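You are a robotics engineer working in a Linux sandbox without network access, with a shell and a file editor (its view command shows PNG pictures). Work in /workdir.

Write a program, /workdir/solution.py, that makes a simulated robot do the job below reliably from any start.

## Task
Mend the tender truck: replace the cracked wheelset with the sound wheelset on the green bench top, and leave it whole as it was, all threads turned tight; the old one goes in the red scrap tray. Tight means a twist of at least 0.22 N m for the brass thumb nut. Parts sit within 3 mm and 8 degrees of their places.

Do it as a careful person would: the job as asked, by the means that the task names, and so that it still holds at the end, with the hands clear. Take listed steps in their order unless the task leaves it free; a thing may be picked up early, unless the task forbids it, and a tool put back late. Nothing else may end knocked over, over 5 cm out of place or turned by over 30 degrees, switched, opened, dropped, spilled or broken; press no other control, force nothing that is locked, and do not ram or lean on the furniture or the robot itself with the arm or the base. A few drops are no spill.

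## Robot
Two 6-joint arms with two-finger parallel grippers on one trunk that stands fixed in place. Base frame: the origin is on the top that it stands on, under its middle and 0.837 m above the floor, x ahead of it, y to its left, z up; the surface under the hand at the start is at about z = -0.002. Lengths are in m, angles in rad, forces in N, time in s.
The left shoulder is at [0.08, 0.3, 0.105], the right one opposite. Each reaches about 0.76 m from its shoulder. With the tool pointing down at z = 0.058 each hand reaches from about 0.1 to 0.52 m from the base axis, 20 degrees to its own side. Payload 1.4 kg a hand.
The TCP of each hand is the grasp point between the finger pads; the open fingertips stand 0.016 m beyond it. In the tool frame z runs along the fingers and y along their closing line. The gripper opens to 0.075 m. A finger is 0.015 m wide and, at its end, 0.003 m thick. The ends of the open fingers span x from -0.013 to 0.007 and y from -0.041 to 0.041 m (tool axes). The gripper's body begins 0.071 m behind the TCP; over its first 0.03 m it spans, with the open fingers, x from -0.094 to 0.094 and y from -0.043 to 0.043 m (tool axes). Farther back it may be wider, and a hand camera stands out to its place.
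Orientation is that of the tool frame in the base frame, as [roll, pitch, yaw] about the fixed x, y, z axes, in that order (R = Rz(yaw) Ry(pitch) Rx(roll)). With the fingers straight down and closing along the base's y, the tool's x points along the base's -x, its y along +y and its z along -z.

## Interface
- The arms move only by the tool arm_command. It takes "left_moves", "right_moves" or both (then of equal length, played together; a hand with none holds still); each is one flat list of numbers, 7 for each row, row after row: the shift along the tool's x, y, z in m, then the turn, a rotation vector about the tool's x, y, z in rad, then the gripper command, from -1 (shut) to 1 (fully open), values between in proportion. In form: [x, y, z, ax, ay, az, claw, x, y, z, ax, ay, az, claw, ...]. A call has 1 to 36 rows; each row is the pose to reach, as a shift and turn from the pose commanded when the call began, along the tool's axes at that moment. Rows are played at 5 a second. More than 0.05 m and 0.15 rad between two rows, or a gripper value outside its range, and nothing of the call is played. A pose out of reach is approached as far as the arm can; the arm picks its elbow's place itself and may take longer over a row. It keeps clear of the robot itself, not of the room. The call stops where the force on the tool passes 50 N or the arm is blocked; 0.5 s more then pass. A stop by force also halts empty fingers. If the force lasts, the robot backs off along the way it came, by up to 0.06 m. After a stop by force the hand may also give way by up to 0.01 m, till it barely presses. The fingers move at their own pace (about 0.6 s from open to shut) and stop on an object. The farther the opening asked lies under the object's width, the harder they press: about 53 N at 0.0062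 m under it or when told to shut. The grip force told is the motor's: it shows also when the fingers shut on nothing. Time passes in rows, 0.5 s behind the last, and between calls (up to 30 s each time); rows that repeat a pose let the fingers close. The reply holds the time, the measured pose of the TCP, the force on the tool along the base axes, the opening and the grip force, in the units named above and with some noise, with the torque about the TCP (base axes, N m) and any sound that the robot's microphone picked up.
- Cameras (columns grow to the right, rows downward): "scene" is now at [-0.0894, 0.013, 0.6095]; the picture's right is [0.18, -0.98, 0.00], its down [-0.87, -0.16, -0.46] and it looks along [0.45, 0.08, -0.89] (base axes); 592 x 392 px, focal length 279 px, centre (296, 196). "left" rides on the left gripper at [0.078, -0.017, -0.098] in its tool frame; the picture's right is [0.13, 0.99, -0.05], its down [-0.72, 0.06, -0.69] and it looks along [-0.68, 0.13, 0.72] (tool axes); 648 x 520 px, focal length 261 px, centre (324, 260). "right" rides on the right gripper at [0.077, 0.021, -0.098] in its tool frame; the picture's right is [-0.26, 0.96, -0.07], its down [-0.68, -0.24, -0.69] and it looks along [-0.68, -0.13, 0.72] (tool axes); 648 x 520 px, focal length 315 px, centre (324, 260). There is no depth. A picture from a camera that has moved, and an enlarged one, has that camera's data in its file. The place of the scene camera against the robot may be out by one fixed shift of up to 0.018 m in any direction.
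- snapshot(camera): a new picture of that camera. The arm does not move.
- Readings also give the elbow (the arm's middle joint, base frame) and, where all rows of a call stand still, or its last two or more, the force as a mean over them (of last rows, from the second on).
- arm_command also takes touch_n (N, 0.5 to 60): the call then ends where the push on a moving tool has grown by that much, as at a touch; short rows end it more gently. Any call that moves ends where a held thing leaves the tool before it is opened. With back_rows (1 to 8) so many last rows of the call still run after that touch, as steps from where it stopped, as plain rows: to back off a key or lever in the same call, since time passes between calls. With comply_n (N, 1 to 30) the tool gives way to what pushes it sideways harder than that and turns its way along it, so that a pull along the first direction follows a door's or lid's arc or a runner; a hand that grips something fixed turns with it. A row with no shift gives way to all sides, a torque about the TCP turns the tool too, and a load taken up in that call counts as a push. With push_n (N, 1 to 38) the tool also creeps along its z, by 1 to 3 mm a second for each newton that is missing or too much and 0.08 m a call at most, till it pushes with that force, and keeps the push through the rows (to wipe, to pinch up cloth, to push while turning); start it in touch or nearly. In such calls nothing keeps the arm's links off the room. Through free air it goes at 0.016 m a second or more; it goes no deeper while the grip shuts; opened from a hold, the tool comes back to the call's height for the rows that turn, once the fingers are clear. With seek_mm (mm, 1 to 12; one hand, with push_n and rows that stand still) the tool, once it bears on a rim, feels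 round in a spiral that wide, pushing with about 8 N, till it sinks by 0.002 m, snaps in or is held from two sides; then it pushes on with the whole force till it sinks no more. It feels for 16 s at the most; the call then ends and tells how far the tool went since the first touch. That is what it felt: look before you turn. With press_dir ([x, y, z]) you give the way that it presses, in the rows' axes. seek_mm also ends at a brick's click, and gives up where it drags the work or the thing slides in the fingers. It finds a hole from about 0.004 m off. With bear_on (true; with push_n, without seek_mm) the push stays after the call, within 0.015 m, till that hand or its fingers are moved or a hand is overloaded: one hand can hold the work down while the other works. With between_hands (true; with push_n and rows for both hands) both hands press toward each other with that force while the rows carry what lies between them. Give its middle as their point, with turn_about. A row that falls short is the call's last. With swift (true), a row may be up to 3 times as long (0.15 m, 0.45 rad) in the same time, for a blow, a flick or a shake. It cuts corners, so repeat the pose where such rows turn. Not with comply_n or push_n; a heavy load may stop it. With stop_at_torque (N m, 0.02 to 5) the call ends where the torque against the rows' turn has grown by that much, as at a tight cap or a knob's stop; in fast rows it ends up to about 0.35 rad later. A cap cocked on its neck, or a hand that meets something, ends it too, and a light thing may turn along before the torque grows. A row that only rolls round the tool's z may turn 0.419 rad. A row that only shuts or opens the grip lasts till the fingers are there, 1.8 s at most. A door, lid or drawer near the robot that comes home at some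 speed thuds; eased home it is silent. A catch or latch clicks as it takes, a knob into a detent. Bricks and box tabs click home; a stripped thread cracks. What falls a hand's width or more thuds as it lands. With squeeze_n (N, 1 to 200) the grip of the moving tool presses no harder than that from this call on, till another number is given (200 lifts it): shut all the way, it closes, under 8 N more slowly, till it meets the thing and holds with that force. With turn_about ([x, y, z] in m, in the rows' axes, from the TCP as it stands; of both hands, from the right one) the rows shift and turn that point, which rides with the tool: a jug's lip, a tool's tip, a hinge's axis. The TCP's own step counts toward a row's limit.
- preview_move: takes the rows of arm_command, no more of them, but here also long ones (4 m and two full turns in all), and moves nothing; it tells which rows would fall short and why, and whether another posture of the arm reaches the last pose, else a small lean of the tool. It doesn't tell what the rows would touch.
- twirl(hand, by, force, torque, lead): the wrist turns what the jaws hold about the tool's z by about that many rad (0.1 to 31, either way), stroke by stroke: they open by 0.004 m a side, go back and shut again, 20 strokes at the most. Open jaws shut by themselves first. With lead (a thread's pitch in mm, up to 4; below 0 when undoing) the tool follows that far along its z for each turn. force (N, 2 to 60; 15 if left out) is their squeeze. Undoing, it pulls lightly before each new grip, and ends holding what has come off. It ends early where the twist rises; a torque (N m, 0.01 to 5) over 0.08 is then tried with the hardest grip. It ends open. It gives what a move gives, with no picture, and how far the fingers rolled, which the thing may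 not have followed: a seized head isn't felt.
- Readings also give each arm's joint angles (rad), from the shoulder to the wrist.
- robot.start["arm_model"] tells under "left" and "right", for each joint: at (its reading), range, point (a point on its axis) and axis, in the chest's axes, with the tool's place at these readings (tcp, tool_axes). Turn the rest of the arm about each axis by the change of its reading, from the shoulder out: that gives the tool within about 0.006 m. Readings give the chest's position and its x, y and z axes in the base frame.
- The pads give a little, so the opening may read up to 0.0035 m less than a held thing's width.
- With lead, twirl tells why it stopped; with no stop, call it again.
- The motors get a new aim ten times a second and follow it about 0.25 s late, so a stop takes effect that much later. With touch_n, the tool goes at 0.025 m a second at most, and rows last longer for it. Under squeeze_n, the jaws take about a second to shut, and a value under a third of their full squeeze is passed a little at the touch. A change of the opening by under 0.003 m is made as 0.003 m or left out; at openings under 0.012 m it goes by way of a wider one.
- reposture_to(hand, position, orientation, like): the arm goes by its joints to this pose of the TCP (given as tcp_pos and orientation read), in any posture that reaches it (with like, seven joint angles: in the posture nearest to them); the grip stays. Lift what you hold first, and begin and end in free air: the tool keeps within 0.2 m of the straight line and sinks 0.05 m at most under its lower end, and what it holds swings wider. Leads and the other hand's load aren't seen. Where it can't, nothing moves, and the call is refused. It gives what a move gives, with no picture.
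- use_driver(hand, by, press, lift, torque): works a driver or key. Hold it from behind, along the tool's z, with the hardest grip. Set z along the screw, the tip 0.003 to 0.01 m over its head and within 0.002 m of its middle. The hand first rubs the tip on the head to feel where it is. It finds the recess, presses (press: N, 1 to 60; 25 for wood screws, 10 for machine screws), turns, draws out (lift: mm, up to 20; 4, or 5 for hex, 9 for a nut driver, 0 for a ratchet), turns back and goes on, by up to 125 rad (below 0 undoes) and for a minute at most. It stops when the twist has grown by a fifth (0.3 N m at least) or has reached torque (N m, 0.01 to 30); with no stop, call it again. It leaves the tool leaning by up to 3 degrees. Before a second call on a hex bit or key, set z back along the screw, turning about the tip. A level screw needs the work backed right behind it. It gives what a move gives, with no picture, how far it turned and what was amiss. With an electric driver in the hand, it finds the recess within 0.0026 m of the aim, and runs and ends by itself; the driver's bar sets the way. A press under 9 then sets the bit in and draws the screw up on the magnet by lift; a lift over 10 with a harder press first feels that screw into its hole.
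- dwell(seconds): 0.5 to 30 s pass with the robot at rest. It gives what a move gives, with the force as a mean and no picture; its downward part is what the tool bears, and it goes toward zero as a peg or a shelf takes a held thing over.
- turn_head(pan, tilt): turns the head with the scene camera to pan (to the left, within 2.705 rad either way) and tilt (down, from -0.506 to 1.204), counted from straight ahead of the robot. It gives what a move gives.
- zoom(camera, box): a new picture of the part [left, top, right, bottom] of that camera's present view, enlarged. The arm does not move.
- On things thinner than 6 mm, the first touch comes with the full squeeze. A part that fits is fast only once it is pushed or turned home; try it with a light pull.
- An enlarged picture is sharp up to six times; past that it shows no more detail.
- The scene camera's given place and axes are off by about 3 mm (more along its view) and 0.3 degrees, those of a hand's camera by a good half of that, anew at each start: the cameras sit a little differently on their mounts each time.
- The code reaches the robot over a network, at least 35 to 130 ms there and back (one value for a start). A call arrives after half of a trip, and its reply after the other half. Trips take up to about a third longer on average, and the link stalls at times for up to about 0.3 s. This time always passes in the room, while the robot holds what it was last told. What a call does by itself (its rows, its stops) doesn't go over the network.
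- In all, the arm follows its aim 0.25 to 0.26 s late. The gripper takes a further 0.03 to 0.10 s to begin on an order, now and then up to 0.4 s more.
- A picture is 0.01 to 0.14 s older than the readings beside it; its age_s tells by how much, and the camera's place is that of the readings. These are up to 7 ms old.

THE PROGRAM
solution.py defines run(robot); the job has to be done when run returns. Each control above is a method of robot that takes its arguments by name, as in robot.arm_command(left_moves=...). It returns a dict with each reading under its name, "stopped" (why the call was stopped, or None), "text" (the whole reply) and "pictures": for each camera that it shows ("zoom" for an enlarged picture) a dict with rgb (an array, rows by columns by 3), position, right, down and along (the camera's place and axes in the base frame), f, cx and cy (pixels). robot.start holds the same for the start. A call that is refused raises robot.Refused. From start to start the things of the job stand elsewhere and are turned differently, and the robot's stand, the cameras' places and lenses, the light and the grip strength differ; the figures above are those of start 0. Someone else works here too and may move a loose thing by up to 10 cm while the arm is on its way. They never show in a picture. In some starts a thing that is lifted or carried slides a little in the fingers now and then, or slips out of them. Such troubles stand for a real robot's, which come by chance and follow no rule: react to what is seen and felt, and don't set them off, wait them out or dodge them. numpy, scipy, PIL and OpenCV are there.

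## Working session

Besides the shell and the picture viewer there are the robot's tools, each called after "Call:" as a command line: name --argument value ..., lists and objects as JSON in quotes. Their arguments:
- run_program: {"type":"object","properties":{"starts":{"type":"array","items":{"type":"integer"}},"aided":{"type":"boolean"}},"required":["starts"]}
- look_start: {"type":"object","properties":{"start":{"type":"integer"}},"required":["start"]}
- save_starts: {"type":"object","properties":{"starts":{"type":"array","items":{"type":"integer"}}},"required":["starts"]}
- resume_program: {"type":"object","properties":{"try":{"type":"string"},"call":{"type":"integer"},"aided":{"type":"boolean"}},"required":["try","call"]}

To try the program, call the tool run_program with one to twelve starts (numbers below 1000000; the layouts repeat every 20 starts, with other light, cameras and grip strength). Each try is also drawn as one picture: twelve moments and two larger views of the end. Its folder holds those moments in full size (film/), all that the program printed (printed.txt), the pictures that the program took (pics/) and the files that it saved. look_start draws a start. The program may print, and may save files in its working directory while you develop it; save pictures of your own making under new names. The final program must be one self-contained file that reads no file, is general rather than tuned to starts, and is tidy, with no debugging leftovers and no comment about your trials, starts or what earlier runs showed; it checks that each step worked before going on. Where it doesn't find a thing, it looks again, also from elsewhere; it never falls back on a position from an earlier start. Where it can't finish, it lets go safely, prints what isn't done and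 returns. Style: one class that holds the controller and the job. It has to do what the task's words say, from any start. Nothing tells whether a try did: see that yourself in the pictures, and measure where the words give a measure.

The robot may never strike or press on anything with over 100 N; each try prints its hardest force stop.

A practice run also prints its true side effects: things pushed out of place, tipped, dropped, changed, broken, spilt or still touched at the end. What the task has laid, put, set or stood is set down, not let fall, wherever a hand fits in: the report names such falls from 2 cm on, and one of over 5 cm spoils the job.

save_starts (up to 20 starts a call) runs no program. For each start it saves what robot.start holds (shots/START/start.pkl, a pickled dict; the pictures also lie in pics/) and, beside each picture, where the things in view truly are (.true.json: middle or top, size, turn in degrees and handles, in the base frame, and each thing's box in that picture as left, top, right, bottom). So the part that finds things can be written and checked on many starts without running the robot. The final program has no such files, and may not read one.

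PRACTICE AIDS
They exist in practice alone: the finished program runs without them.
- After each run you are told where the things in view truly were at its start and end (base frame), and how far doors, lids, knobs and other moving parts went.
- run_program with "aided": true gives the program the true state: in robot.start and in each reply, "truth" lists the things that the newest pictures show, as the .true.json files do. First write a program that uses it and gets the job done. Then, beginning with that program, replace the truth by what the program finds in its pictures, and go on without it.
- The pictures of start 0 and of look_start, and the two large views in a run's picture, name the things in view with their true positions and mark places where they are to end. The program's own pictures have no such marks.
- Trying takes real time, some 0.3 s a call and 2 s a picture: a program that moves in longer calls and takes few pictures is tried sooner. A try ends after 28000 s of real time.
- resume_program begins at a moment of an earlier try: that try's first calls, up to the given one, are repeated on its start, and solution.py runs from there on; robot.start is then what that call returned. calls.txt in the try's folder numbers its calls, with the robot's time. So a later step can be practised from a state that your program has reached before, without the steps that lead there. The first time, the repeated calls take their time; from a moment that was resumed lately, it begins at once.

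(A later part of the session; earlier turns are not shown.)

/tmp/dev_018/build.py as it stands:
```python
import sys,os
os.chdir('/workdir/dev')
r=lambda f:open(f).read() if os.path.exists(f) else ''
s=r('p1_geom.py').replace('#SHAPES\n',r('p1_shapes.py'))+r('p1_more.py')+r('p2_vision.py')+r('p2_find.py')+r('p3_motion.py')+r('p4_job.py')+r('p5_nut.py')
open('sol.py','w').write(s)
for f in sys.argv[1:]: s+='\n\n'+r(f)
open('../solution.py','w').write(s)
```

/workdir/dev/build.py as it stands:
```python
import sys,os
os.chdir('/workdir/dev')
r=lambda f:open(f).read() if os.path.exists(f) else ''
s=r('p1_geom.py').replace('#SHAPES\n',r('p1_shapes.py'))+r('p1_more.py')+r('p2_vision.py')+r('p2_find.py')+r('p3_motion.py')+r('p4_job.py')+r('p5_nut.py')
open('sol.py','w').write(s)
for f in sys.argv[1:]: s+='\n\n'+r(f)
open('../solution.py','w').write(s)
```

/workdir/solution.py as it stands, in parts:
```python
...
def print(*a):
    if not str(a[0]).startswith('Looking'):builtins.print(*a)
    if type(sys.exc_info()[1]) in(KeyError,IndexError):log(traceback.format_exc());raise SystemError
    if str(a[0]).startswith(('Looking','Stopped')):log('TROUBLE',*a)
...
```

```bash
cd /workdir/dev && python3 build.py && cmp sol.py ../solution.py && wc -l ../solution.py && grep -n "truth\|open(\|pickle\|imwrite\|\.save" ../solution.py; python3 -m pyflakes ../solution.py 2>/dev/null; python3 -c "import ast;ast.parse(open('/workdir/solution.py').read());print('ok')"; grep -n "^class \|^def " ../solution.py
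```

```text
1744 ../solution.py
ok
36:def pose(shift=(0, 0, 0), turn=(0, 0, 0)):
44:def inverse(frame):
48:def carry(frame, points):
52:def turn_of(frame):
56:def angle_between(first, second):
60:def differ(first, second, shift, turn):
65:def doubt(shift, turn):
70:def raised(frame, height):
74:def backed(tool, distance):
78:def between(start, end, share):
83:def grip_pose(tips, heading, tilt=0.0):
88:def heading_of(frame, axis=0):
92:def unit(vectors):
98:def solid(corners=None, edges=(), drum=None):
105:def union(*solids):
111:def line(start, end):
120:def spokes(axis, radius, count):
127:def circle(middle, radius, axis=UP):
132:def loop(corners):
136:def prism(polygon, axis, low, high):
141:def box(x0, x1, y0, y1, z0, z1):
145:def cylinder(start, end, radius):
153:def bare(shape):
158:def slab(x0, x1, y0, y1, z0, z1):
164:def peg(x, radius, tip_radius, height):
169:def edges_seen_from(shape, eye):
183:def hidden_by(shape, points, eye, margin):
244:def gripper_shape(gap):
261:def gripper_underside(gap):
268:def finger_points(gap):
275:def holds(points, turn=(0, 0, 0), step=180):
312:def camera_pose(picture):
317:def project(picture, points):
323:def rays_through(picture, pixels):
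328:def edge_peaks(image, pixels, normals, reach):
343:def nearest_edges(image, pixels, normals, tolerance):
352:def unrivalled(pixels, normals, lengths, offsets):
363:def edge_maps(image, mask=True):
376:def edge_support(maps, pixels, normals, weights, spread):
386:def zoom_box(picture, middle, width):
396:def colour_masks(rgb):
405:def room_within(mask):
411:def grid_cells(points):
417:def disc(radius):
421:def grown(mask, radius):
425:def density(mask, radius):
430:def oblongs(colours, half_sizes):
444:def stoutness(pixels):
450:def matrix_root(cov):
457:def joint_chain(model, chest):
468:def forward(chain, angles):
480:def joint_angles(chain, target, margin=0.035):
500:def strain(chain, targets):
509:def claw_for(gap):
513:def arm_shape(arm, angles):
524:class TruckMender:
1743:def run(robot):
```

Call:
run_program --starts '[1000,1001,1002,1003,1004,1005,1006,1007,1008,1009,1010,1011]'

```text
start 1000: the program ran to its end; ended at 881 s after 874 calls; force stops 0; side effects: none; picture: runs/041_start1000/film.png
truly, at the start (base frame, m): sound wheelset middle [0.315, 0.077, 0.052], turned -94.0 degrees; sound wheelset middle [0.167, -0.179, 0.029], turned -68.0 degrees; maple keeper plate middle [0.311, 0.019, 0.063], turned -94.0 degrees; brass thumb nut middle [0.311, 0.019, 0.075], turned -94.0 degrees; cracked wheelset middle [0.307, -0.039, 0.052], turned -94.0 degrees; red scrap tray top [0.318, 0.274, 0.002], turned -96.0 degrees; round smokebox front middle [0.36, -0.318, 0.024], turned -81.0 degrees; red scrap tray middle [0.318, 0.274, 0.012], turned -96.0 degrees; tender truck leaflet middle [0.534, 0.057, 0.16], turned -91.0 degrees; notched wheelset holder middle [0.167, -0.179, 0.016], turned -68.0 degrees; walnut tender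 truck middle [0.311, 0.019, 0.042], turned -94.0 degrees; brass bell middle [0.102, -0.492, 0.028], turned -85.0 degrees; tall oak dome middle [0.107, -0.549, 0.033], turned -85.0 degrees; banded locomotive boiler middle [0.327, -0.677, 0.061], turned -115.0 degrees; long dowel-hole holder middle [0.11, -0.575, 0.008], turned -85.0 degrees; locomotive boiler leaflet middle [0.57, -0.686, 0.16], turned -94.0 degrees
truly, at the end (base frame, m): sound wheelset middle [0.316, 0.076, 0.052], turned -94.0 degrees; sound wheelset middle [0.306, -0.038, 0.052], turned -94.0 degrees; maple keeper plate middle [0.311, 0.019, 0.063], turned -94.0 degrees; brass thumb nut middle [0.311, 0.019, 0.075], turned -162.0 degrees; cracked wheelset middle [0.322, 0.276, 0.029], turned 54.0 degrees; red scrap tray top [0.318, 0.274, 0.002], turned -96.0 degrees; round smokebox front middle [0.36, -0.318, 0.024], turned -81.0 degrees; red scrap tray middle [0.318, 0.274, 0.012], turned -96.0 degrees; notched wheelset holder middle [0.167, -0.179, 0.016], turned -68.0 degrees; tall oak dome middle [0.107, -0.549, 0.033], turned -85.0 degrees; walnut tender truck middle [0.311, 0.019, 0.042], turned -94.0 degrees; long dowel-hole holder middle [0.11, -0.575, 0.008], turned -85.0 degrees; red headlamp middle [0.112, -0.607, 0.027], turned 6.0 degrees; tender truck leaflet middle [0.534, 0.057, 0.16], turned -91.0 degrees; banded locomotive boiler middle [0.327, -0.677, 0.061], turned -115.0 degrees
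Looking again: the nut has slipped out of the fingers.
Looking again: the nut has slipped out of the fingers.
The truck is mended, and the cracked wheelset lies in the scrap tray.

start 1001: the program ran to its end; ended at 980 s after 1027 calls; force stops 0; side effects: none; picture: runs/041_start1001/film.png
truly, at the start (base frame, m): sound wheelset middle [0.285, 0.011, 0.046], turned -92.0 degrees; sound wheelset middle [0.177, -0.231, 0.024], turned -71.0 degrees; maple keeper plate middle [0.283, -0.043, 0.055], turned -92.0 degrees; brass thumb nut middle [0.283, -0.043, 0.067], turned -92.0 degrees; cracked wheelset middle [0.281, -0.096, 0.046], turned -92.0 degrees; red scrap tray top [0.294, 0.16, -0.001], turned -93.0 degrees; tender truck leaflet middle [0.499, -0.14, 0.122], turned -93.0 degrees; round smokebox front middle [0.288, -0.427, 0.016], turned -80.0 degrees; red scrap tray middle [0.294, 0.16, 0.008], turned -93.0 degrees; notched wheelset holder middle [0.178, -0.231, 0.012], turned -71.0 degrees; walnut tender truck middle [0.283, -0.043, 0.036], turned -92.0 degrees; brass bell middle [0.161, -0.466, 0.02], turned -92.0 degrees; tall oak dome middle [0.159, -0.517, 0.024], turned -92.0 degrees; long dowel-hole holder middle [0.158, -0.539, 0.003], turned -92.0 degrees; red headlamp middle [0.157, -0.568, 0.019], turned -2.0 degrees; banded locomotive boiler middle [0.284, -0.655, 0.047], turned -92.0 degrees
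truly, at the end (base frame, m): sound wheelset middle [0.286, 0.011, 0.046], turned -93.0 degrees; sound wheelset middle [0.282, -0.096, 0.046], turned -92.0 degrees; maple keeper plate middle [0.284, -0.042, 0.055], turned -92.0 degrees; brass thumb nut middle [0.284, -0.043, 0.067], turned -111.0 degrees; cracked wheelset middle [0.286, 0.154, 0.024], turned -94.0 degrees; red scrap tray top [0.294, 0.16, -0.001], turned -93.0 degrees; notched wheelset holder middle [0.178, -0.231, 0.012], turned -71.0 degrees; round smokebox front middle [0.288, -0.427, 0.016], turned -80.0 degrees; red scrap tray middle [0.294, 0.16, 0.008], turned -93.0 degrees; brass bell middle [0.161, -0.466, 0.02], turned -92.0 degrees; tall oak dome middle [0.159, -0.517, 0.024], turned -92.0 degrees; tender truck leaflet middle [0.499, -0.14, 0.122], turned -93.0 degrees; walnut tender truck middle [0.284, -0.043, 0.036], turned -92.0 degrees; long dowel-hole holder middle [0.158, -0.539, 0.003], turned -92.0 degrees; banded locomotive boiler middle [0.284, -0.655, 0.047], turned -92.0 degrees
Looking again: the nut has slipped out of the fingers.
Looking again: the keeper has slipped out of the fingers.
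Looking again: the keeper is not where it was.
Looking again: the nut was stood on a corner to turn it over.
Looking again: the nut was stood on a corner to turn it over.
The truck is mended, and the cracked wheelset lies in the scrap tray.

start 1002: the program ran to its end; ended at 722 s after 860 calls; force stops 0; side effects: none; picture: runs/041_start1002/film.png
truly, at the start (base frame, m): sound wheelset middle [0.332, 0.019, 0.051], turned -89.0 degrees; sound wheelset middle [0.362, -0.201, 0.028], turned -69.0 degrees; maple keeper plate middle [0.334, -0.037, 0.061], turned -89.0 degrees; brass thumb nut middle [0.334, -0.037, 0.073], turned -89.0 degrees; cracked wheelset middle [0.335, -0.093, 0.051], turned -89.0 degrees; red scrap tray top [0.327, 0.206, 0.003], turned -94.0 degrees; notched wheelset holder middle [0.362, -0.201, 0.016], turned -69.0 degrees; red scrap tray middle [0.327, 0.206, 0.012], turned -94.0 degrees; round smokebox front middle [0.459, -0.445, 0.025], turned -113.0 degrees; walnut tender truck middle [0.334, -0.037, 0.041], turned -89.0 degrees; brass bell middle [0.252, -0.549, 0.028], turned -125.0 degrees; tender truck leaflet middle [0.571, -0.025, 0.153], turned -78.0 degrees; tall oak dome middle [0.222, -0.593, 0.032], turned -125.0 degrees; long dowel-hole holder middle [0.208, -0.612, 0.008], turned -125.0 degrees; red headlamp middle [0.191, -0.636, 0.027], turned -35.0 degrees; locomotive boiler leaflet middle [0.614, -0.681, 0.153], turned -85.0 degrees
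truly, at the end (base frame, m): sound wheelset middle [0.334, 0.018, 0.051], turned -89.0 degrees; sound wheelset middle [0.335, -0.093, 0.051], turned 91.0 degrees; maple keeper plate middle [0.334, -0.037, 0.061], turned -89.0 degrees; brass thumb nut middle [0.334, -0.037, 0.073], turned -74.0 degrees; cracked wheelset middle [0.334, 0.204, 0.029], turned -65.0 degrees; red scrap tray top [0.327, 0.206, 0.003], turned -94.0 degrees; red scrap tray middle [0.327, 0.206, 0.012], turned -94.0 degrees; notched wheelset holder middle [0.362, -0.201, 0.016], turned -69.0 degrees; brass bell middle [0.252, -0.549, 0.028], turned -125.0 degrees; round smokebox front middle [0.459, -0.445, 0.025], turned -113.0 degrees; tall oak dome middle [0.222, -0.593, 0.032], turned -125.0 degrees; walnut tender truck middle [0.334, -0.037, 0.041], turned -89.0 degrees; long dowel-hole holder middle [0.208, -0.612, 0.008], turned -125.0 degrees; red headlamp middle [0.191, -0.636, 0.027], turned -35.0 degrees; tender truck leaflet middle [0.571, -0.025, 0.153], turned -78.0 degrees; banded locomotive boiler middle [0.403, -0.733, 0.06], turned -99.0 degrees
The truck is mended, and the cracked wheelset lies in the scrap tray.

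start 1003: the program ran to its end; ended at 753 s after 849 calls; force stops 0; side effects: none; picture: runs/041_start1003/film.png
truly, at the start (base frame, m): sound wheelset middle [0.311, 0.022, 0.044], turned -94.0 degrees; sound wheelset middle [0.243, -0.245, 0.021], turned 59.0 degrees; maple keeper plate middle [0.307, -0.033, 0.054], turned -94.0 degrees; brass thumb nut middle [0.307, -0.033, 0.066], turned -94.0 degrees; cracked wheelset middle [0.303, -0.089, 0.044], turned -94.0 degrees; red scrap tray top [0.331, 0.203, -0.004], turned -95.0 degrees; round smokebox front middle [0.332, -0.37, 0.014], turned -69.0 degrees; red scrap tray middle [0.331, 0.203, 0.005], turned -95.0 degrees; notched wheelset holder middle [0.243, -0.244, 0.009], turned -121.0 degrees; tender truck leaflet middle [0.569, -0.077, 0.112], turned -98.0 degrees; walnut tender truck middle [0.307, -0.033, 0.034], turned -94.0 degrees; brass bell middle [0.119, -0.488, 0.017], turned -86.0 degrees; banded locomotive boiler middle [0.332, -0.652, 0.044], turned -86.0 degrees; tall oak dome middle [0.123, -0.543, 0.021], turned -86.0 degrees; long dowel-hole holder middle [0.125, -0.568, 0.0], turned -86.0 degrees; locomotive boiler leaflet middle [0.554, -0.711, 0.112], turned -94.0 degrees
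truly, at the end (base frame, m): sound wheelset middle [0.311, 0.023, 0.044], turned -95.0 degrees; sound wheelset middle [0.303, -0.088, 0.044], turned 86.0 degrees; maple keeper plate middle [0.308, -0.033, 0.054], turned -94.0 degrees; brass thumb nut middle [0.308, -0.033, 0.066], turned 175.0 degrees; cracked wheelset middle [0.324, 0.192, 0.022], turned -95.0 degrees; red scrap tray top [0.331, 0.203, -0.004], turned -95.0 degrees; round smokebox front middle [0.332, -0.37, 0.014], turned -69.0 degrees; notched wheelset holder middle [0.243, -0.245, 0.009], turned -121.0 degrees; red scrap tray middle [0.331, 0.203, 0.005], turned -95.0 degrees; walnut tender truck middle [0.308, -0.033, 0.034], turned -94.0 degrees; long dowel-hole holder middle [0.125, -0.568, 0.0], turned -86.0 degrees; banded locomotive boiler middle [0.332, -0.652, 0.044], turned -86.0 degrees; tender truck leaflet middle [0.569, -0.077, 0.112], turned -98.0 degrees
The truck is mended, and the cracked wheelset lies in the scrap tray.

start 1004: the program ran to its end; ended at 857 s after 902 calls; force stops 1, the hardest at 50 N; side effects: none; picture: runs/041_start1004/film.png
truly, at the start (base frame, m): sound wheelset middle [0.253, 0.028, 0.047], turned -89.0 degrees; sound wheelset middle [0.219, -0.216, 0.025], turned 72.0 degrees; maple keeper plate middle [0.254, -0.026, 0.056], turned -89.0 degrees; brass thumb nut middle [0.254, -0.026, 0.068], turned -89.0 degrees; cracked wheelset middle [0.255, -0.079, 0.047], turned -89.0 degrees; red scrap tray top [0.234, 0.202, 0.0], turned -79.0 degrees; round smokebox front middle [0.296, -0.343, 0.018], turned -64.0 degrees; notched wheelset holder middle [0.219, -0.216, 0.013], turned -108.0 degrees; red scrap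 tray middle [0.234, 0.202, 0.008], turned -79.0 degrees; long dowel-hole holder middle [0.187, -0.488, 0.005], turned -70.0 degrees; tender truck leaflet middle [0.464, -0.092, 0.12], turned -90.0 degrees; walnut tender truck middle [0.254, -0.026, 0.038], turned -89.0 degrees; banded locomotive boiler middle [0.331, -0.614, 0.049], turned -96.0 degrees; locomotive boiler leaflet middle [0.542, -0.632, 0.12], turned -89.0 degrees
truly, at the end (base frame, m): sound wheelset middle [0.253, 0.028, 0.047], turned -90.0 degrees; sound wheelset middle [0.256, -0.078, 0.047], turned 91.0 degrees; maple keeper plate middle [0.254, -0.025, 0.056], turned -89.0 degrees; brass thumb nut middle [0.254, -0.025, 0.068], turned -51.0 degrees; cracked wheelset middle [0.237, 0.197, 0.025], turned -78.0 degrees; round smokebox front middle [0.296, -0.343, 0.018], turned -64.0 degrees; notched wheelset holder middle [0.219, -0.216, 0.013], turned -108.0 degrees; red scrap tray middle [0.234, 0.202, 0.008], turned -79.0 degrees; tall oak dome middle [0.179, -0.467, 0.026], turned -70.0 degrees; long dowel-hole holder middle [0.187, -0.488, 0.005], turned -70.0 degrees; red headlamp middle [0.197, -0.516, 0.021], turned 20.0 degrees; tender truck leaflet middle [0.464, -0.092, 0.12], turned -90.0 degrees; banded locomotive boiler middle [0.331, -0.614, 0.049], turned -96.0 degrees; walnut tender truck middle [0.254, -0.025, 0.038], turned -89.0 degrees; locomotive boiler leaflet middle [0.542, -0.632, 0.12], turned -89.0 degrees
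The truck is mended, and the cracked wheelset lies in the scrap tray.

start 1005: the program ran to its end; ended at 791 s after 850 calls; force stops 0; side effects: none; picture: runs/041_start1005/film.png
truly, at the start (base frame, m): sound wheelset middle [0.257, 0.072, 0.052], turned -88.0 degrees; sound wheelset middle [0.175, -0.185, 0.03], turned -71.0 degrees; maple keeper plate middle [0.259, 0.016, 0.062], turned -88.0 degrees; brass thumb nut middle [0.259, 0.016, 0.075], turned -88.0 degrees; cracked wheelset middle [0.26, -0.04, 0.052], turned -88.0 degrees; red scrap tray top [0.268, 0.244, 0.003], turned -89.0 degrees; red scrap tray middle [0.268, 0.244, 0.011], turned -89.0 degrees; round smokebox front middle [0.283, -0.378, 0.022], turned -32.0 degrees; tender truck leaflet middle [0.506, 0.077, 0.128], turned -83.0 degrees; walnut tender truck middle [0.259, 0.016, 0.043], turned -88.0 degrees; notched wheelset holder middle [0.175, -0.186, 0.017], turned -71.0 degrees; brass bell middle [0.158, -0.466, 0.026], turned -103.0 degrees; locomotive boiler leaflet middle [0.566, -0.598, 0.128], turned -86.0 degrees; tall oak dome middle [0.146, -0.52, 0.03], turned -103.0 degrees; banded locomotive boiler middle [0.311, -0.636, 0.054], turned -77.0 degrees; long dowel-hole holder middle [0.14, -0.544, 0.008], turned -103.0 degrees
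truly, at the end (base frame, m): sound wheelset middle [0.258, 0.072, 0.052], turned -88.0 degrees; sound wheelset middle [0.261, -0.039, 0.052], turned -88.0 degrees; maple keeper plate middle [0.259, 0.017, 0.062], turned -88.0 degrees; brass thumb nut middle [0.259, 0.017, 0.075], turned -32.0 degrees; cracked wheelset middle [0.268, 0.248, 0.029], turned -90.0 degrees; red scrap tray top [0.268, 0.244, 0.003], turned -89.0 degrees; round smokebox front middle [0.283, -0.378, 0.022], turned -32.0 degrees; red scrap tray middle [0.268, 0.244, 0.011], turned -89.0 degrees; notched wheelset holder middle [0.175, -0.186, 0.017], turned -71.0 degrees; long dowel-hole holder middle [0.14, -0.544, 0.008], turned -103.0 degrees; walnut tender truck middle [0.259, 0.017, 0.043], turned -88.0 degrees; tender truck leaflet middle [0.506, 0.077, 0.128], turned -83.0 degrees; banded locomotive boiler middle [0.311, -0.636, 0.054], turned -77.0 degrees; locomotive boiler leaflet middle [0.566, -0.598, 0.128], turned -86.0 degrees
The truck is mended, and the cracked wheelset lies in the scrap tray.

start 1006: the program ran to its end; ended at 824 s after 873 calls; force stops 0; side effects: none; picture: runs/041_start1006/film.png
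truly, at the start (base frame, m): sound wheelset middle [0.336, 0.025, 0.045], turned -85.0 degrees; sound wheelset middle [0.23, -0.105, 0.024], turned 71.0 degrees; maple keeper plate middle [0.341, -0.028, 0.055], turned -85.0 degrees; brass thumb nut middle [0.341, -0.028, 0.067], turned -85.0 degrees; cracked wheelset middle [0.346, -0.081, 0.045], turned -85.0 degrees; red scrap tray top [0.314, 0.196, -0.001], turned -86.0 degrees; round smokebox front middle [0.392, -0.37, 0.019], turned -38.0 degrees; red scrap tray middle [0.314, 0.196, 0.009], turned -86.0 degrees; brass bell middle [0.294, -0.48, 0.023], turned -99.0 degrees; notched wheelset holder middle [0.229, -0.105, 0.012], turned -109.0 degrees; walnut tender truck middle [0.341, -0.028, 0.036], turned -85.0 degrees; tender truck leaflet middle [0.588, -0.063, 0.122], turned -88.0 degrees; long dowel-hole holder middle [0.283, -0.551, 0.004], turned -99.0 degrees; banded locomotive boiler middle [0.447, -0.621, 0.054], turned -81.0 degrees; locomotive boiler leaflet middle [0.678, -0.647, 0.122], turned -84.0 degrees
truly, at the end (base frame, m): sound wheelset middle [0.336, 0.025, 0.045], turned -85.0 degrees; sound wheelset middle [0.346, -0.081, 0.045], turned 95.0 degrees; maple keeper plate middle [0.341, -0.028, 0.055], turned -85.0 degrees; brass thumb nut middle [0.341, -0.028, 0.067], turned -105.0 degrees; cracked wheelset middle [0.316, 0.205, 0.024], turned -85.0 degrees; red scrap tray top [0.314, 0.196, -0.001], turned -86.0 degrees; round smokebox front middle [0.392, -0.37, 0.019], turned -38.0 degrees; red scrap tray middle [0.314, 0.196, 0.009], turned -86.0 degrees; brass bell middle [0.294, -0.48, 0.023], turned -99.0 degrees; tall oak dome middle [0.286, -0.529, 0.027], turned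 -99.0 degrees; notched wheelset holder middle [0.229, -0.105, 0.012], turned -109.0 degrees; long dowel-hole holder middle [0.283, -0.551, 0.004], turned -99.0 degrees; red headlamp middle [0.278, -0.579, 0.022], turned -9.0 degrees; walnut tender truck middle [0.341, -0.028, 0.036], turned -85.0 degrees; banded locomotive boiler middle [0.447, -0.621, 0.054], turned -81.0 degrees; tender truck leaflet middle [0.588, -0.063, 0.122], turned -88.0 degrees
The truck is mended, and the cracked wheelset lies in the scrap tray.

start 1007: the program ran to its end; ended at 714 s after 827 calls; force stops 0; side effects: none; picture: runs/041_start1007/film.png
truly, at the start (base frame, m): sound wheelset middle [0.251, 0.06, 0.043], turned -88.0 degrees; sound wheelset middle [0.174, -0.194, 0.022], turned 105.0 degrees; maple keeper plate middle [0.253, 0.007, 0.052], turned -88.0 degrees; brass thumb nut middle [0.253, 0.007, 0.064], turned -88.0 degrees; cracked wheelset middle [0.255, -0.045, 0.043], turned -88.0 degrees; red scrap tray top [0.23, 0.224, -0.002], turned -91.0 degrees; round smokebox front middle [0.373, -0.326, 0.017], turned -102.0 degrees; red scrap tray middle [0.23, 0.224, 0.007], turned -91.0 degrees; tender truck leaflet middle [0.472, -0.045, 0.116], turned -83.0 degrees; notched wheelset holder middle [0.174, -0.194, 0.01], turned -75.0 degrees; locomotive boiler leaflet middle [0.506, -0.594, 0.116], turned -77.0 degrees; red headlamp middle [0.17, -0.505, 0.019], turned 56.0 degrees; tall oak dome middle [0.13, -0.474, 0.025], turned -38.0 degrees; long dowel-hole holder middle [0.147, -0.488, 0.002], turned -38.0 degrees; walnut tender truck middle [0.253, 0.007, 0.034], turned -88.0 degrees; banded locomotive boiler middle [0.305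, -0.621, 0.049], turned -93.0 degrees
truly, at the end (base frame, m): sound wheelset middle [0.251, 0.059, 0.043], turned -88.0 degrees; sound wheelset middle [0.254, -0.045, 0.043], turned 92.0 degrees; maple keeper plate middle [0.253, 0.008, 0.052], turned -88.0 degrees; brass thumb nut middle [0.253, 0.007, 0.064], turned 67.0 degrees; cracked wheelset middle [0.232, 0.232, 0.022], turned -90.0 degrees; red scrap tray top [0.23, 0.224, -0.002], turned -91.0 degrees; round smokebox front middle [0.373, -0.326, 0.017], turned -102.0 degrees; red scrap tray middle [0.23, 0.224, 0.007], turned -91.0 degrees; notched wheelset holder middle [0.174, -0.194, 0.01], turned -75.0 degrees; red headlamp middle [0.17, -0.505, 0.019], turned 56.0 degrees; long dowel-hole holder middle [0.147, -0.488, 0.002], turned -38.0 degrees; banded locomotive boiler middle [0.305, -0.621, 0.049], turned -93.0 degrees; walnut tender truck middle [0.253, 0.007, 0.034], turned -88.0 degrees; tender truck leaflet middle [0.472, -0.045, 0.116], turned -83.0 degrees; locomotive boiler leaflet middle [0.506, -0.594, 0.116], turned -77.0 degrees
The truck is mended, and the cracked wheelset lies in the scrap tray.

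start 1008: the program ran to its end; ended at 875 s after 1009 calls; force stops 0; side effects: none; picture: runs/041_start1008/film.png
truly, at the start (base frame, m): sound wheelset middle [0.29, 0.134, 0.049], turned -84.0 degrees; sound wheelset middle [0.163, -0.105, 0.027], turned 85.0 degrees; maple keeper plate middle [0.295, 0.081, 0.058], turned -84.0 degrees; brass thumb nut middle [0.295, 0.081, 0.07], turned -84.0 degrees; cracked wheelset middle [0.301, 0.028, 0.049], turned -84.0 degrees; red scrap tray top [0.279, 0.277, 0.002], turned -87.0 degrees; round smokebox front middle [0.439, -0.269, 0.019], turned -134.0 degrees; brass bell middle [0.326, -0.338, 0.022], turned -110.0 degrees; tender truck leaflet middle [0.489, 0.224, 0.11], turned -79.0 degrees; tall oak dome middle [0.309, -0.385, 0.026], turned -110.0 degrees; long dowel-hole holder middle [0.301, -0.405, 0.006], turned -110.0 degrees; red scrap tray middle [0.279, 0.277, 0.01], turned -87.0 degrees; red headlamp middle [0.291, -0.432, 0.021], turned -20.0 degrees; banded locomotive boiler middle [0.406, -0.509, 0.048], turned -97.0 degrees; walnut tender truck middle [0.295, 0.081, 0.04], turned -84.0 degrees; locomotive boiler leaflet middle [0.626, -0.481, 0.11], turned -84.0 degrees
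truly, at the end (base frame, m): sound wheelset middle [0.288, 0.134, 0.049], turned -84.0 degrees; sound wheelset middle [0.302, 0.028, 0.049], turned 96.0 degrees; maple keeper plate middle [0.295, 0.081, 0.058], turned -84.0 degrees; brass thumb nut middle [0.296, 0.081, 0.07], turned 118.0 degrees; cracked wheelset middle [0.286, 0.274, 0.027], turned -56.0 degrees; red scrap tray top [0.279, 0.277, 0.002], turned -87.0 degrees; brass bell middle [0.326, -0.338, 0.022], turned -110.0 degrees; tall oak dome middle [0.309, -0.385, 0.026], turned -110.0 degrees; red scrap tray middle [0.279, 0.277, 0.01], turned -87.0 degrees; red headlamp middle [0.291, -0.432, 0.021], turned -20.0 degrees; long dowel-hole holder middle [0.301, -0.405, 0.006], turned -110.0 degrees; round smokebox front middle [0.439, -0.269, 0.019], turned -134.0 degrees; tender truck leaflet middle [0.489, 0.224, 0.11], turned -79.0 degrees; banded locomotive boiler middle [0.406, -0.509, 0.048], turned -97.0 degrees; notched wheelset holder middle [0.163, -0.105, 0.015], turned -95.0 degrees; walnut tender truck middle [0.296, 0.081, 0.04], turned -84.0 degrees
Looking again: the nut is not where it was.
Looking again: the nut has slipped out of the fingers.
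The truck is mended, and the cracked wheelset lies in the scrap tray.

start 1009: the program ran to its end; ended at 858 s after 888 calls; force stops 0; side effects: none; picture: runs/041_start1009/film.png
truly, at the start (base frame, m): sound wheelset middle [0.302, 0.056, 0.05], turned -88.0 degrees; sound wheelset middle [0.228, -0.247, 0.027], turned -119.0 degrees; maple keeper plate middle [0.304, 0.0, 0.06], turned -88.0 degrees; brass thumb nut middle [0.304, 0.0, 0.072], turned -88.0 degrees; cracked wheelset middle [0.306, -0.055, 0.05], turned -88.0 degrees; red scrap tray top [0.291, 0.232, 0.002], turned -88.0 degrees; round smokebox front middle [0.351, -0.336, 0.023], turned -131.0 degrees; red scrap tray middle [0.291, 0.232, 0.012], turned -88.0 degrees; notched wheelset holder middle [0.228, -0.248, 0.015], turned -119.0 degrees; banded locomotive boiler middle [0.346, -0.598, 0.062], turned -98.0 degrees; tall oak dome middle [0.198, -0.533, 0.033], turned -108.0 degrees; walnut tender truck middle [0.304, 0.0, 0.04], turned -88.0 degrees; tender truck leaflet middle [0.537, 0.005, 0.139], turned -79.0 degrees; locomotive boiler leaflet middle [0.588, -0.589, 0.139], turned -89.0 degrees; long dowel-hole holder middle [0.19, -0.556, 0.007], turned -108.0 degrees; red headlamp middle [0.181, -0.585, 0.027], turned -18.0 degrees
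truly, at the end (base frame, m): sound wheelset middle [0.303, 0.056, 0.05], turned -88.0 degrees; sound wheelset middle [0.306, -0.055, 0.05], turned -89.0 degrees; maple keeper plate middle [0.304, 0.001, 0.06], turned -88.0 degrees; brass thumb nut middle [0.304, 0.001, 0.072], turned -32.0 degrees; cracked wheelset middle [0.293, 0.227, 0.028], turned -88.0 degrees; round smokebox front middle [0.351, -0.336, 0.023], turned -131.0 degrees; notched wheelset holder middle [0.228, -0.248, 0.015], turned -119.0 degrees; red scrap tray middle [0.291, 0.232, 0.012], turned -88.0 degrees; brass bell middle [0.215, -0.481, 0.028], turned -108.0 degrees; long dowel-hole holder middle [0.19, -0.556, 0.007], turned -108.0 degrees; banded locomotive boiler middle [0.346, -0.598, 0.062], turned -98.0 degrees; walnut tender truck middle [0.304, 0.001, 0.04], turned -88.0 degrees; tender truck leaflet middle [0.537, 0.005, 0.139], turned -79.0 degrees; locomotive boiler leaflet middle [0.588, -0.589, 0.139], turned -89.0 degrees
The truck is mended, and the cracked wheelset lies in the scrap tray.

start 1010: the program ran to its end; ended at 804 s after 898 calls; force stops 0; side effects: none; picture: runs/041_start1010/film.png
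truly, at the start (base frame, m): sound wheelset middle [0.345, 0.072, 0.055], turned -86.0 degrees; sound wheelset middle [0.352, -0.251, 0.031], turned -112.0 degrees; maple keeper plate middle [0.35, 0.014, 0.065], turned -86.0 degrees; brass thumb nut middle [0.35, 0.014, 0.078], turned -86.0 degrees; cracked wheelset middle [0.354, -0.044, 0.055], turned -86.0 degrees; red scrap tray top [0.315, 0.256, 0.004], turned -86.0 degrees; notched wheelset holder middle [0.351, -0.252, 0.018], turned -112.0 degrees; red scrap tray middle [0.315, 0.256, 0.013], turned -86.0 degrees; round smokebox front middle [0.398, -0.414, 0.024], turned -32.0 degrees; brass bell middle [0.268, -0.529, 0.028], turned -100.0 degrees; walnut tender truck middle [0.35, 0.014, 0.045], turned -86.0 degrees; tender truck leaflet middle [0.611, -0.057, 0.138], turned -88.0 degrees; tall oak dome middle [0.258, -0.585, 0.033], turned -100.0 degrees; long dowel-hole holder middle [0.254, -0.609, 0.009], turned -100.0 degrees; banded locomotive boiler middle [0.452, -0.689, 0.059], turned -92.0 degrees
truly, at the end (base frame, m): sound wheelset middle [0.345, 0.071, 0.055], turned -86.0 degrees; sound wheelset middle [0.354, -0.045, 0.055], turned -86.0 degrees; maple keeper plate middle [0.35, 0.013, 0.065], turned -85.0 degrees; brass thumb nut middle [0.35, 0.013, 0.078], turned 92.0 degrees; cracked wheelset middle [0.314, 0.265, 0.031], turned -56.0 degrees; red scrap tray middle [0.315, 0.256, 0.013], turned -86.0 degrees; notched wheelset holder middle [0.351, -0.252, 0.018], turned -112.0 degrees; round smokebox front middle [0.398, -0.414, 0.024], turned -32.0 degrees; brass bell middle [0.268, -0.529, 0.028], turned -100.0 degrees; tall oak dome middle [0.258, -0.585, 0.033], turned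 -100.0 degrees; long dowel-hole holder middle [0.254, -0.609, 0.009], turned -100.0 degrees; walnut tender truck middle [0.35, 0.013, 0.045], turned -86.0 degrees; tender truck leaflet middle [0.611, -0.057, 0.138], turned -88.0 degrees; banded locomotive boiler middle [0.452, -0.689, 0.059], turned -92.0 degrees
The truck is mended, and the cracked wheelset lies in the scrap tray.

start 1011: the program ran to its end; ended at 800 s after 842 calls; force stops 0; side effects: none; picture: runs/041_start1011/film.png
truly, at the start (base frame, m): sound wheelset middle [0.27, 0.025, 0.045], turned -84.0 degrees; sound wheelset middle [0.298, -0.22, 0.023], turned -122.0 degrees; maple keeper plate middle [0.275, -0.028, 0.054], turned -84.0 degrees; brass thumb nut middle [0.275, -0.028, 0.066], turned -84.0 degrees; cracked wheelset middle [0.28, -0.081, 0.045], turned -84.0 degrees; red scrap tray top [0.256, 0.199, -0.002], turned -93.0 degrees; round smokebox front middle [0.365, -0.351, 0.018], turned -43.0 degrees; notched wheelset holder middle [0.297, -0.22, 0.011], turned -122.0 degrees; red scrap tray middle [0.256, 0.199, 0.006], turned -93.0 degrees; brass bell middle [0.206, -0.495, 0.022], turned -100.0 degrees; tender truck leaflet middle [0.511, -0.02, 0.123], turned -91.0 degrees; walnut tender truck middle [0.275, -0.028, 0.035], turned -84.0 degrees; tall oak dome middle [0.197, -0.548, 0.026], turned -100.0 degrees; banded locomotive boiler middle [0.362, -0.647, 0.052], turned -84.0 degrees; long dowel-hole holder middle [0.193, -0.572, 0.003], turned -100.0 degrees; locomotive boiler leaflet middle [0.575, -0.614, 0.123], turned -70.0 degrees
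truly, at the end (base frame, m): sound wheelset middle [0.271, 0.025, 0.045], turned -85.0 degrees; sound wheelset middle [0.279, -0.081, 0.045], turned -84.0 degrees; maple keeper plate middle [0.275, -0.028, 0.054], turned -85.0 degrees; brass thumb nut middle [0.275, -0.028, 0.066], turned -3.0 degrees; cracked wheelset middle [0.258, 0.196, 0.023], turned -93.0 degrees; red scrap tray top [0.256, 0.199, -0.002], turned -93.0 degrees; round smokebox front middle [0.365, -0.351, 0.018], turned -43.0 degrees; notched wheelset holder middle [0.298, -0.22, 0.011], turned -122.0 degrees; red scrap tray middle [0.256, 0.199, 0.006], turned -93.0 degrees; brass bell middle [0.206, -0.495, 0.022], turned -100.0 degrees; tall oak dome middle [0.197, -0.548, 0.026], turned -100.0 degrees; long dowel-hole holder middle [0.193, -0.572, 0.003], turned -100.0 degrees; walnut tender truck middle [0.275, -0.028, 0.035], turned -84.0 degrees; banded locomotive boiler middle [0.362, -0.647, 0.052], turned -84.0 degrees; tender truck leaflet middle [0.511, -0.02, 0.123], turned -91.0 degrees; locomotive boiler leaflet middle [0.575, -0.614, 0.123], turned -70.0 degrees
Looking again: the nut has slipped out of the fingers.
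The truck is mended, and the cracked wheelset lies in the scrap tray.
```

View /workdir/runs/041_start1001/film.png

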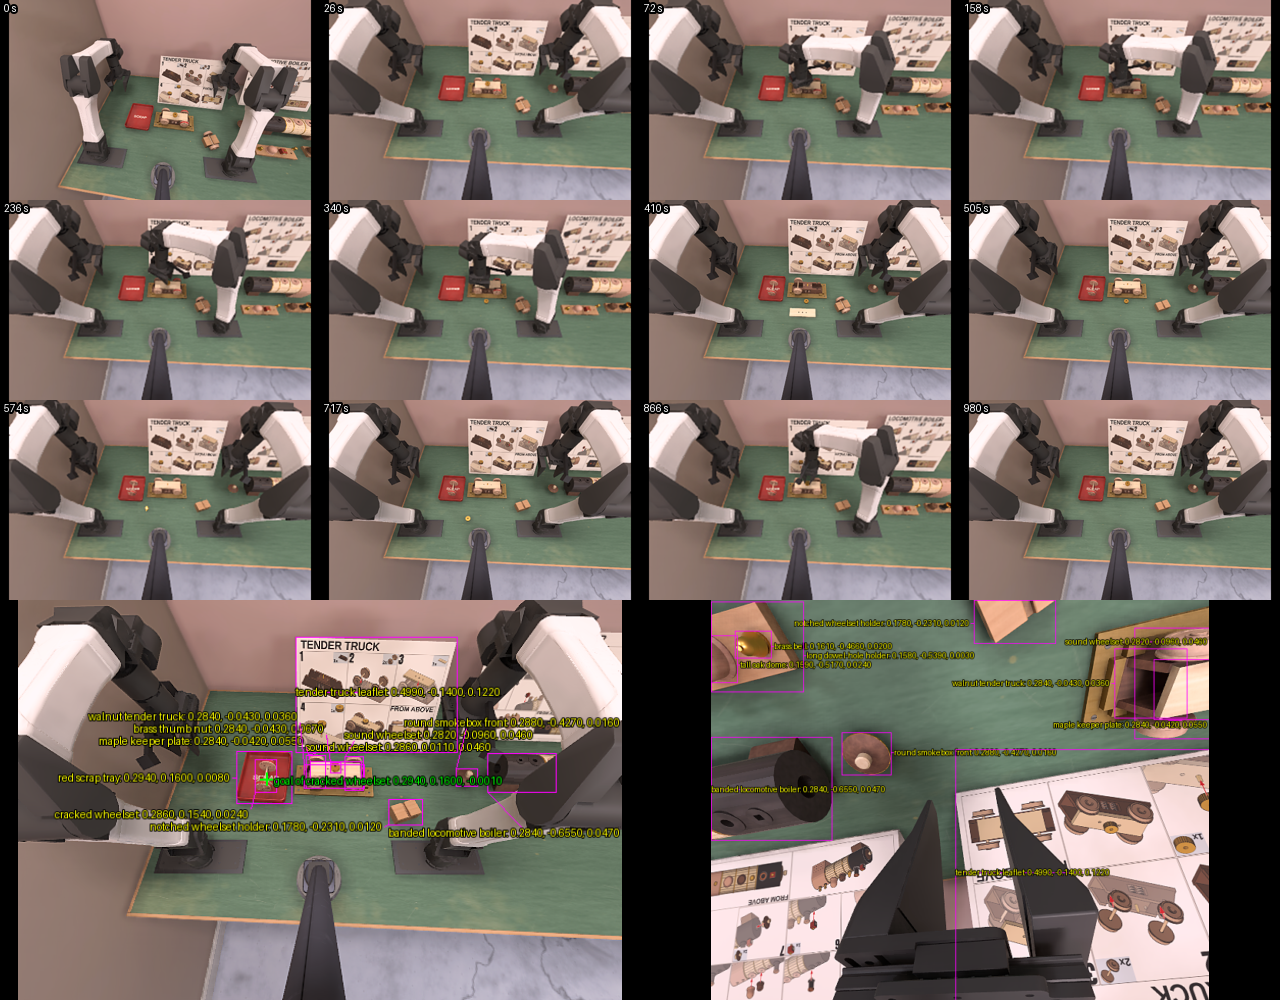

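View /workdir/runs/041_start1004/film.png

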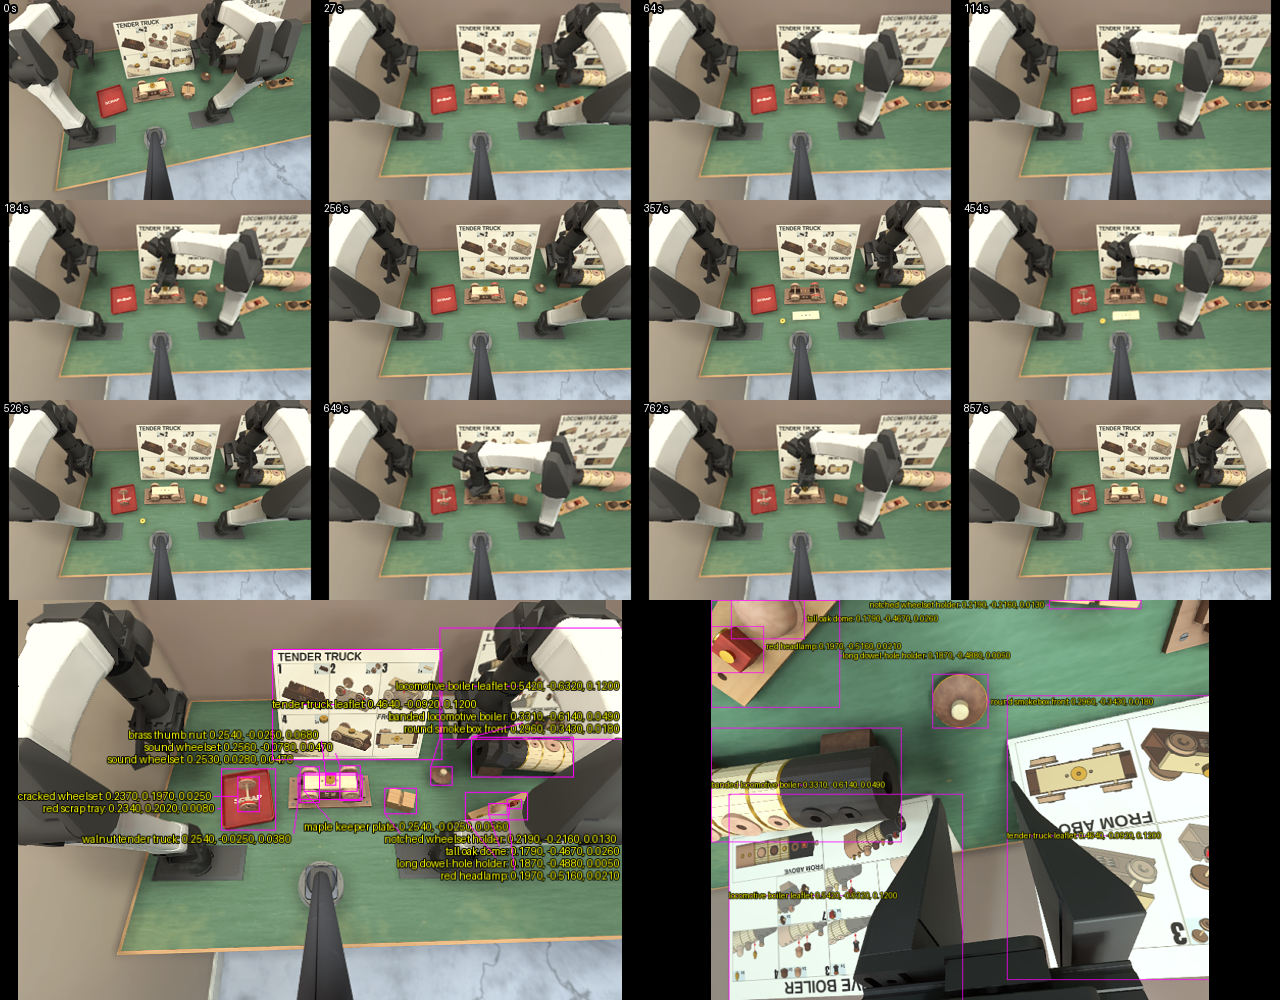

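```bash
cd /workdir/runs; ls 041_start1004; grep -n -i "force\|50 N" 041_start1004/calls.txt | cut -c1-300 | head -20; head -5 041_start1004/calls.txt | cut -c1-300; cat 041_start1004/printed.txt
```

```text
calls.txt
film
film.png
pics
printed.txt
solution.py
1 3.0 s arm_command
2 5.2 s arm_command
3 5.4 s snapshot
4 5.7 s snapshot
5 7.1 s turn_head
The truck is mended, and the cracked wheelset lies in the scrap tray.
```

```bash
cd /workdir/runs; awk '{ $1=""; $2=""; $3=""; print }' 041_start1004/calls.txt | sort | uniq -c | sort -rn | head; ls 041_start1004/pics | wc -l; ls 041_start1004/pics | head -5; cat /workdir/dev/p5_nut.py
```

```text
    356    preview_move
    282    arm_command
    135    snapshot
    128    zoom
      1    turn_head
532
000_left.json
000_left.png
000_right.json
000_right.png
000_scene.json

    # ------------------------------------------------------------ turning the nut
    # A way of 1 tightens, and one of -1 undoes.

    def nut_height(self):
        return self.frames["nut"].pose[2, 3] / MM

    def nut_grip(self, hand, way):
        """The grip on the nut at the start of a stroke, tilted as far as the arm's reach asks."""
        chain, nut = self.arms[hand].chain, self.level_pose("nut")
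        x, y, _ = nut[:3, 3] - chain.points[0]
        tips = HANDLING["nut"].holds[0][:3, 3] * self.size("nut")
        for tilt in np.arange(0, 8, 0.5) * DEG:
            midway = grip_pose(tips, np.arctan2(y, x), tilt)
            if joint_angles(chain, raised(self.aim_for(hand, nut @ midway), 0.003)) is not None:
                break
        return midway @ pose(turn=-way * STROKE / 2 * UP)

    def reach_for_nut(self, way):
        """Bring the hand that is better placed for it round the nut."""
        def cost(hand):
            grip = self.nut_grip(hand, 0)
            return strain(self.arms[hand].chain, self.level_pose("nut") @ grip) + 30 * np.hypot(*grip[:2, 2])

        hand = min(HANDS, key=cost)
        self.withdraw()
        self.approach(hand, "nut", self.nut_grip(hand, way))
        return hand

    def stroke(self, hand, way, angle=STROKE, step=0.4, **options):
        """Take the nut, roll the wrist, let go and roll back; tell whether the twist ended the roll.

        High on the stud the nut may be loose: there the hand bears down on it a little.
        """
        arm, start = self.arms[hand], self.arms[hand].aim
        lead = PITCH / (2 * np.pi)
        feed = 0.004 if self.nut_height() > KEEPER_THICKNESS + 4.2 * PITCH else way * angle * lead * MM
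        self.command(hand, [(start @ pose(share * feed * UP, share * way * angle * UP), -1)
                            for share in np.linspace(0, 1, 1 + round(angle / step))],
                     squeeze_n=200, **options)
        stiff = "torque" in (self.reading["stopped"] or "")
        rolled, claw = turn_of(inverse(start) @ arm.aim)[2], claw_for(NUT_WIDTH * self.size("nut") + JAW_ROOM)
        back = [start @ pose(turn=roll * UP) for roll in np.linspace(rolled, 0, 2 + int(abs(rolled) / 0.41))]
        self.play(hand, [arm.read])
        self.command(hand, [(aim, claw) for aim in (arm.aim, *back)])
        self.seats["nut"] = (0, 0, max(self.nut_height() - lead * rolled, KEEPER_THICKNESS))
        self.centre(hand, "nut", self.nut_grip(hand, way))
        self.seats["nut"] = (0, 0, self.nut_height())
        return stiff

    def undo_nut(self):
        """Turn the nut back until it climbs no more."""
        hand, heights = self.reach_for_nut(-1), [0, 0, 0]
        for _ in range(36):
            self.stroke(hand, -1)
            heights.append(self.nut_height())
            if KEEPER_THICKNESS + 3 * PITCH < heights[-1] < heights[-4] + 0.4 * PITCH:
                return
        raise RuntimeError("the nut does not come undone")

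    def tighten_nut(self):
        hand = self.reach_for_nut(1)
        for _ in range(36):
            near = self.nut_height() < KEEPER_THICKNESS + 1.3 * PITCH
            if self.stroke(hand, 1, step=0.1 if near else 0.4, stop_at_torque=0.18) and near:
                if any(self.stroke(hand, 1, 0.875, 0.025, stop_at_torque=twist) for twist in FINAL_TWISTS):
                    return
        raise RuntimeError("the nut does not come tight")

    # ------------------------------------------------------------ the job

    def prepare(self):
        """Place the cameras, and find the truck, the tray and the spare wheelset."""
        self.withdraw()
        for hand in HANDS:
            view = self.view(hand)
            self.fit([view], [hand])
            self.balance(view)
        before = self.belief()
        for pan, tilt in ((0.0, 1.1), (0.3, 1.0), (-0.3, 1.0)):
            self.adopt(before)
            self.set_up_head(pan, tilt)
            if (self.find_truck() and self.find_tray()
                    and self.find("spare", self.world("cracked")[:3, 3], self.strange_wood(), [0])):
                break
        else:
            raise RuntimeError("the truck, the tray and the sound wheelset are not all to be seen")
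        for hand in HANDS:
            if self.peer(hand, self.world("nut")[:3, 3]):
                self.look(hand, "truck")

    def take_nut_off(self):
        if self.frames["nut"].parent == "truck":
            self.undo_nut()
        self.move("nut", "bench")

    def scrap(self):
        """Lay the cracked wheelset in the tray, unless it has been laid there and still is."""
        self.withdraw()
        if not self.find_tray():
            raise RuntimeError("the scrap tray is nowhere to be seen")
        if not self.shows("cracked"):
            raise LookupError("the cracked wheelset is not where it was")
        points = carry(inverse(self.world("tray")), self.rim_points("cracked"))
        if "cracked" in self.seats or (np.abs(points[:, :2]) > self.tray_size / 2 + 0.004).any():
            self.move("cracked", "tray")

    def put_nut_on(self):
        self.move("nut", "truck")
        self.tighten_nut()

    def centre_wheelsets(self):
        """Pinch a wheelset that has crept along its axle back to the middle of the truck."""
        for name in ("spare", "sound") * 2:
            offset = self.frames[name].pose[1, 3] * self.scale
            if abs(offset) > 1.6 * MM:
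                self.withdraw()
                for _, hand, grip in self.possible_grips(name, 0.006)[:1]:
                    self.approach(hand, name, pose((0, -offset, 0)) @ grip)
                    self.pinch(hand, 10)
                    self.let_go(SimpleNamespace(name=name, hand=hand, where="truck"))

    def inspect(self):
        """With the hands clear, see that every part is in its place."""
        self.scrap()
        self.withdraw()
        for name in ("nut", "keeper", "spare", "sound"):
            self.seat(name)
            if not self.shows(name):
                raise RuntimeError(f"the {name} does not show in its seat")

    def persist(self, name, step):
        """Do a step with a part; where something is not as expected, find the part and start over."""
        for self.setbacks in range(18):
            try:
                if self.setbacks and name:
                    self.regain(name)
                return step()
            except LookupError as trouble:
                print(f"Looking again: {trouble}.")
        raise RuntimeError(f"there is no getting on with the {name}")

    def give_up(self):
        """Set down what is held, on a free place or else right there, and take the hands away."""
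        with suppress(Exception):
            self.put_aside()
        for hand in filter(self.held, HANDS):
            with suppress(Exception):
                self.touch_down(hand)
            self.release(hand)
        with suppress(Exception):
            self.withdraw()

    def mend(self):
        steps = [("find the truck, the tray and the sound wheelset", None, self.prepare),
                 ("take the thumb nut off", "nut", self.take_nut_off),
                 ("take the keeper plate off", "keeper", lambda: self.move("keeper", "bench")),
                 ("scrap the cracked wheelset", "cracked", self.scrap),
                 ("fit the sound wheelset", "spare", lambda: self.move("spare", "truck")),
                 ("put the keeper plate back", "keeper", lambda: self.move("keeper", "truck")),
                 ("put the nut on and tighten it", "nut", self.put_nut_on),
                 ("centre the wheelsets", "spare", self.centre_wheelsets),
                 ("check the work", "cracked", self.inspect)]
        try:
            while steps:
                self.persist(*steps[0][1:])
                steps.pop(0)
            print("The truck is mended, and the cracked wheelset lies in the scrap tray.")
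        except Exception as trouble:
            self.give_up()
            print(f"Stopped: {trouble}. Not done: {'; '.join(step[0] for step in steps)}.")


def run(robot):
    TruckMender(robot).mend()
```

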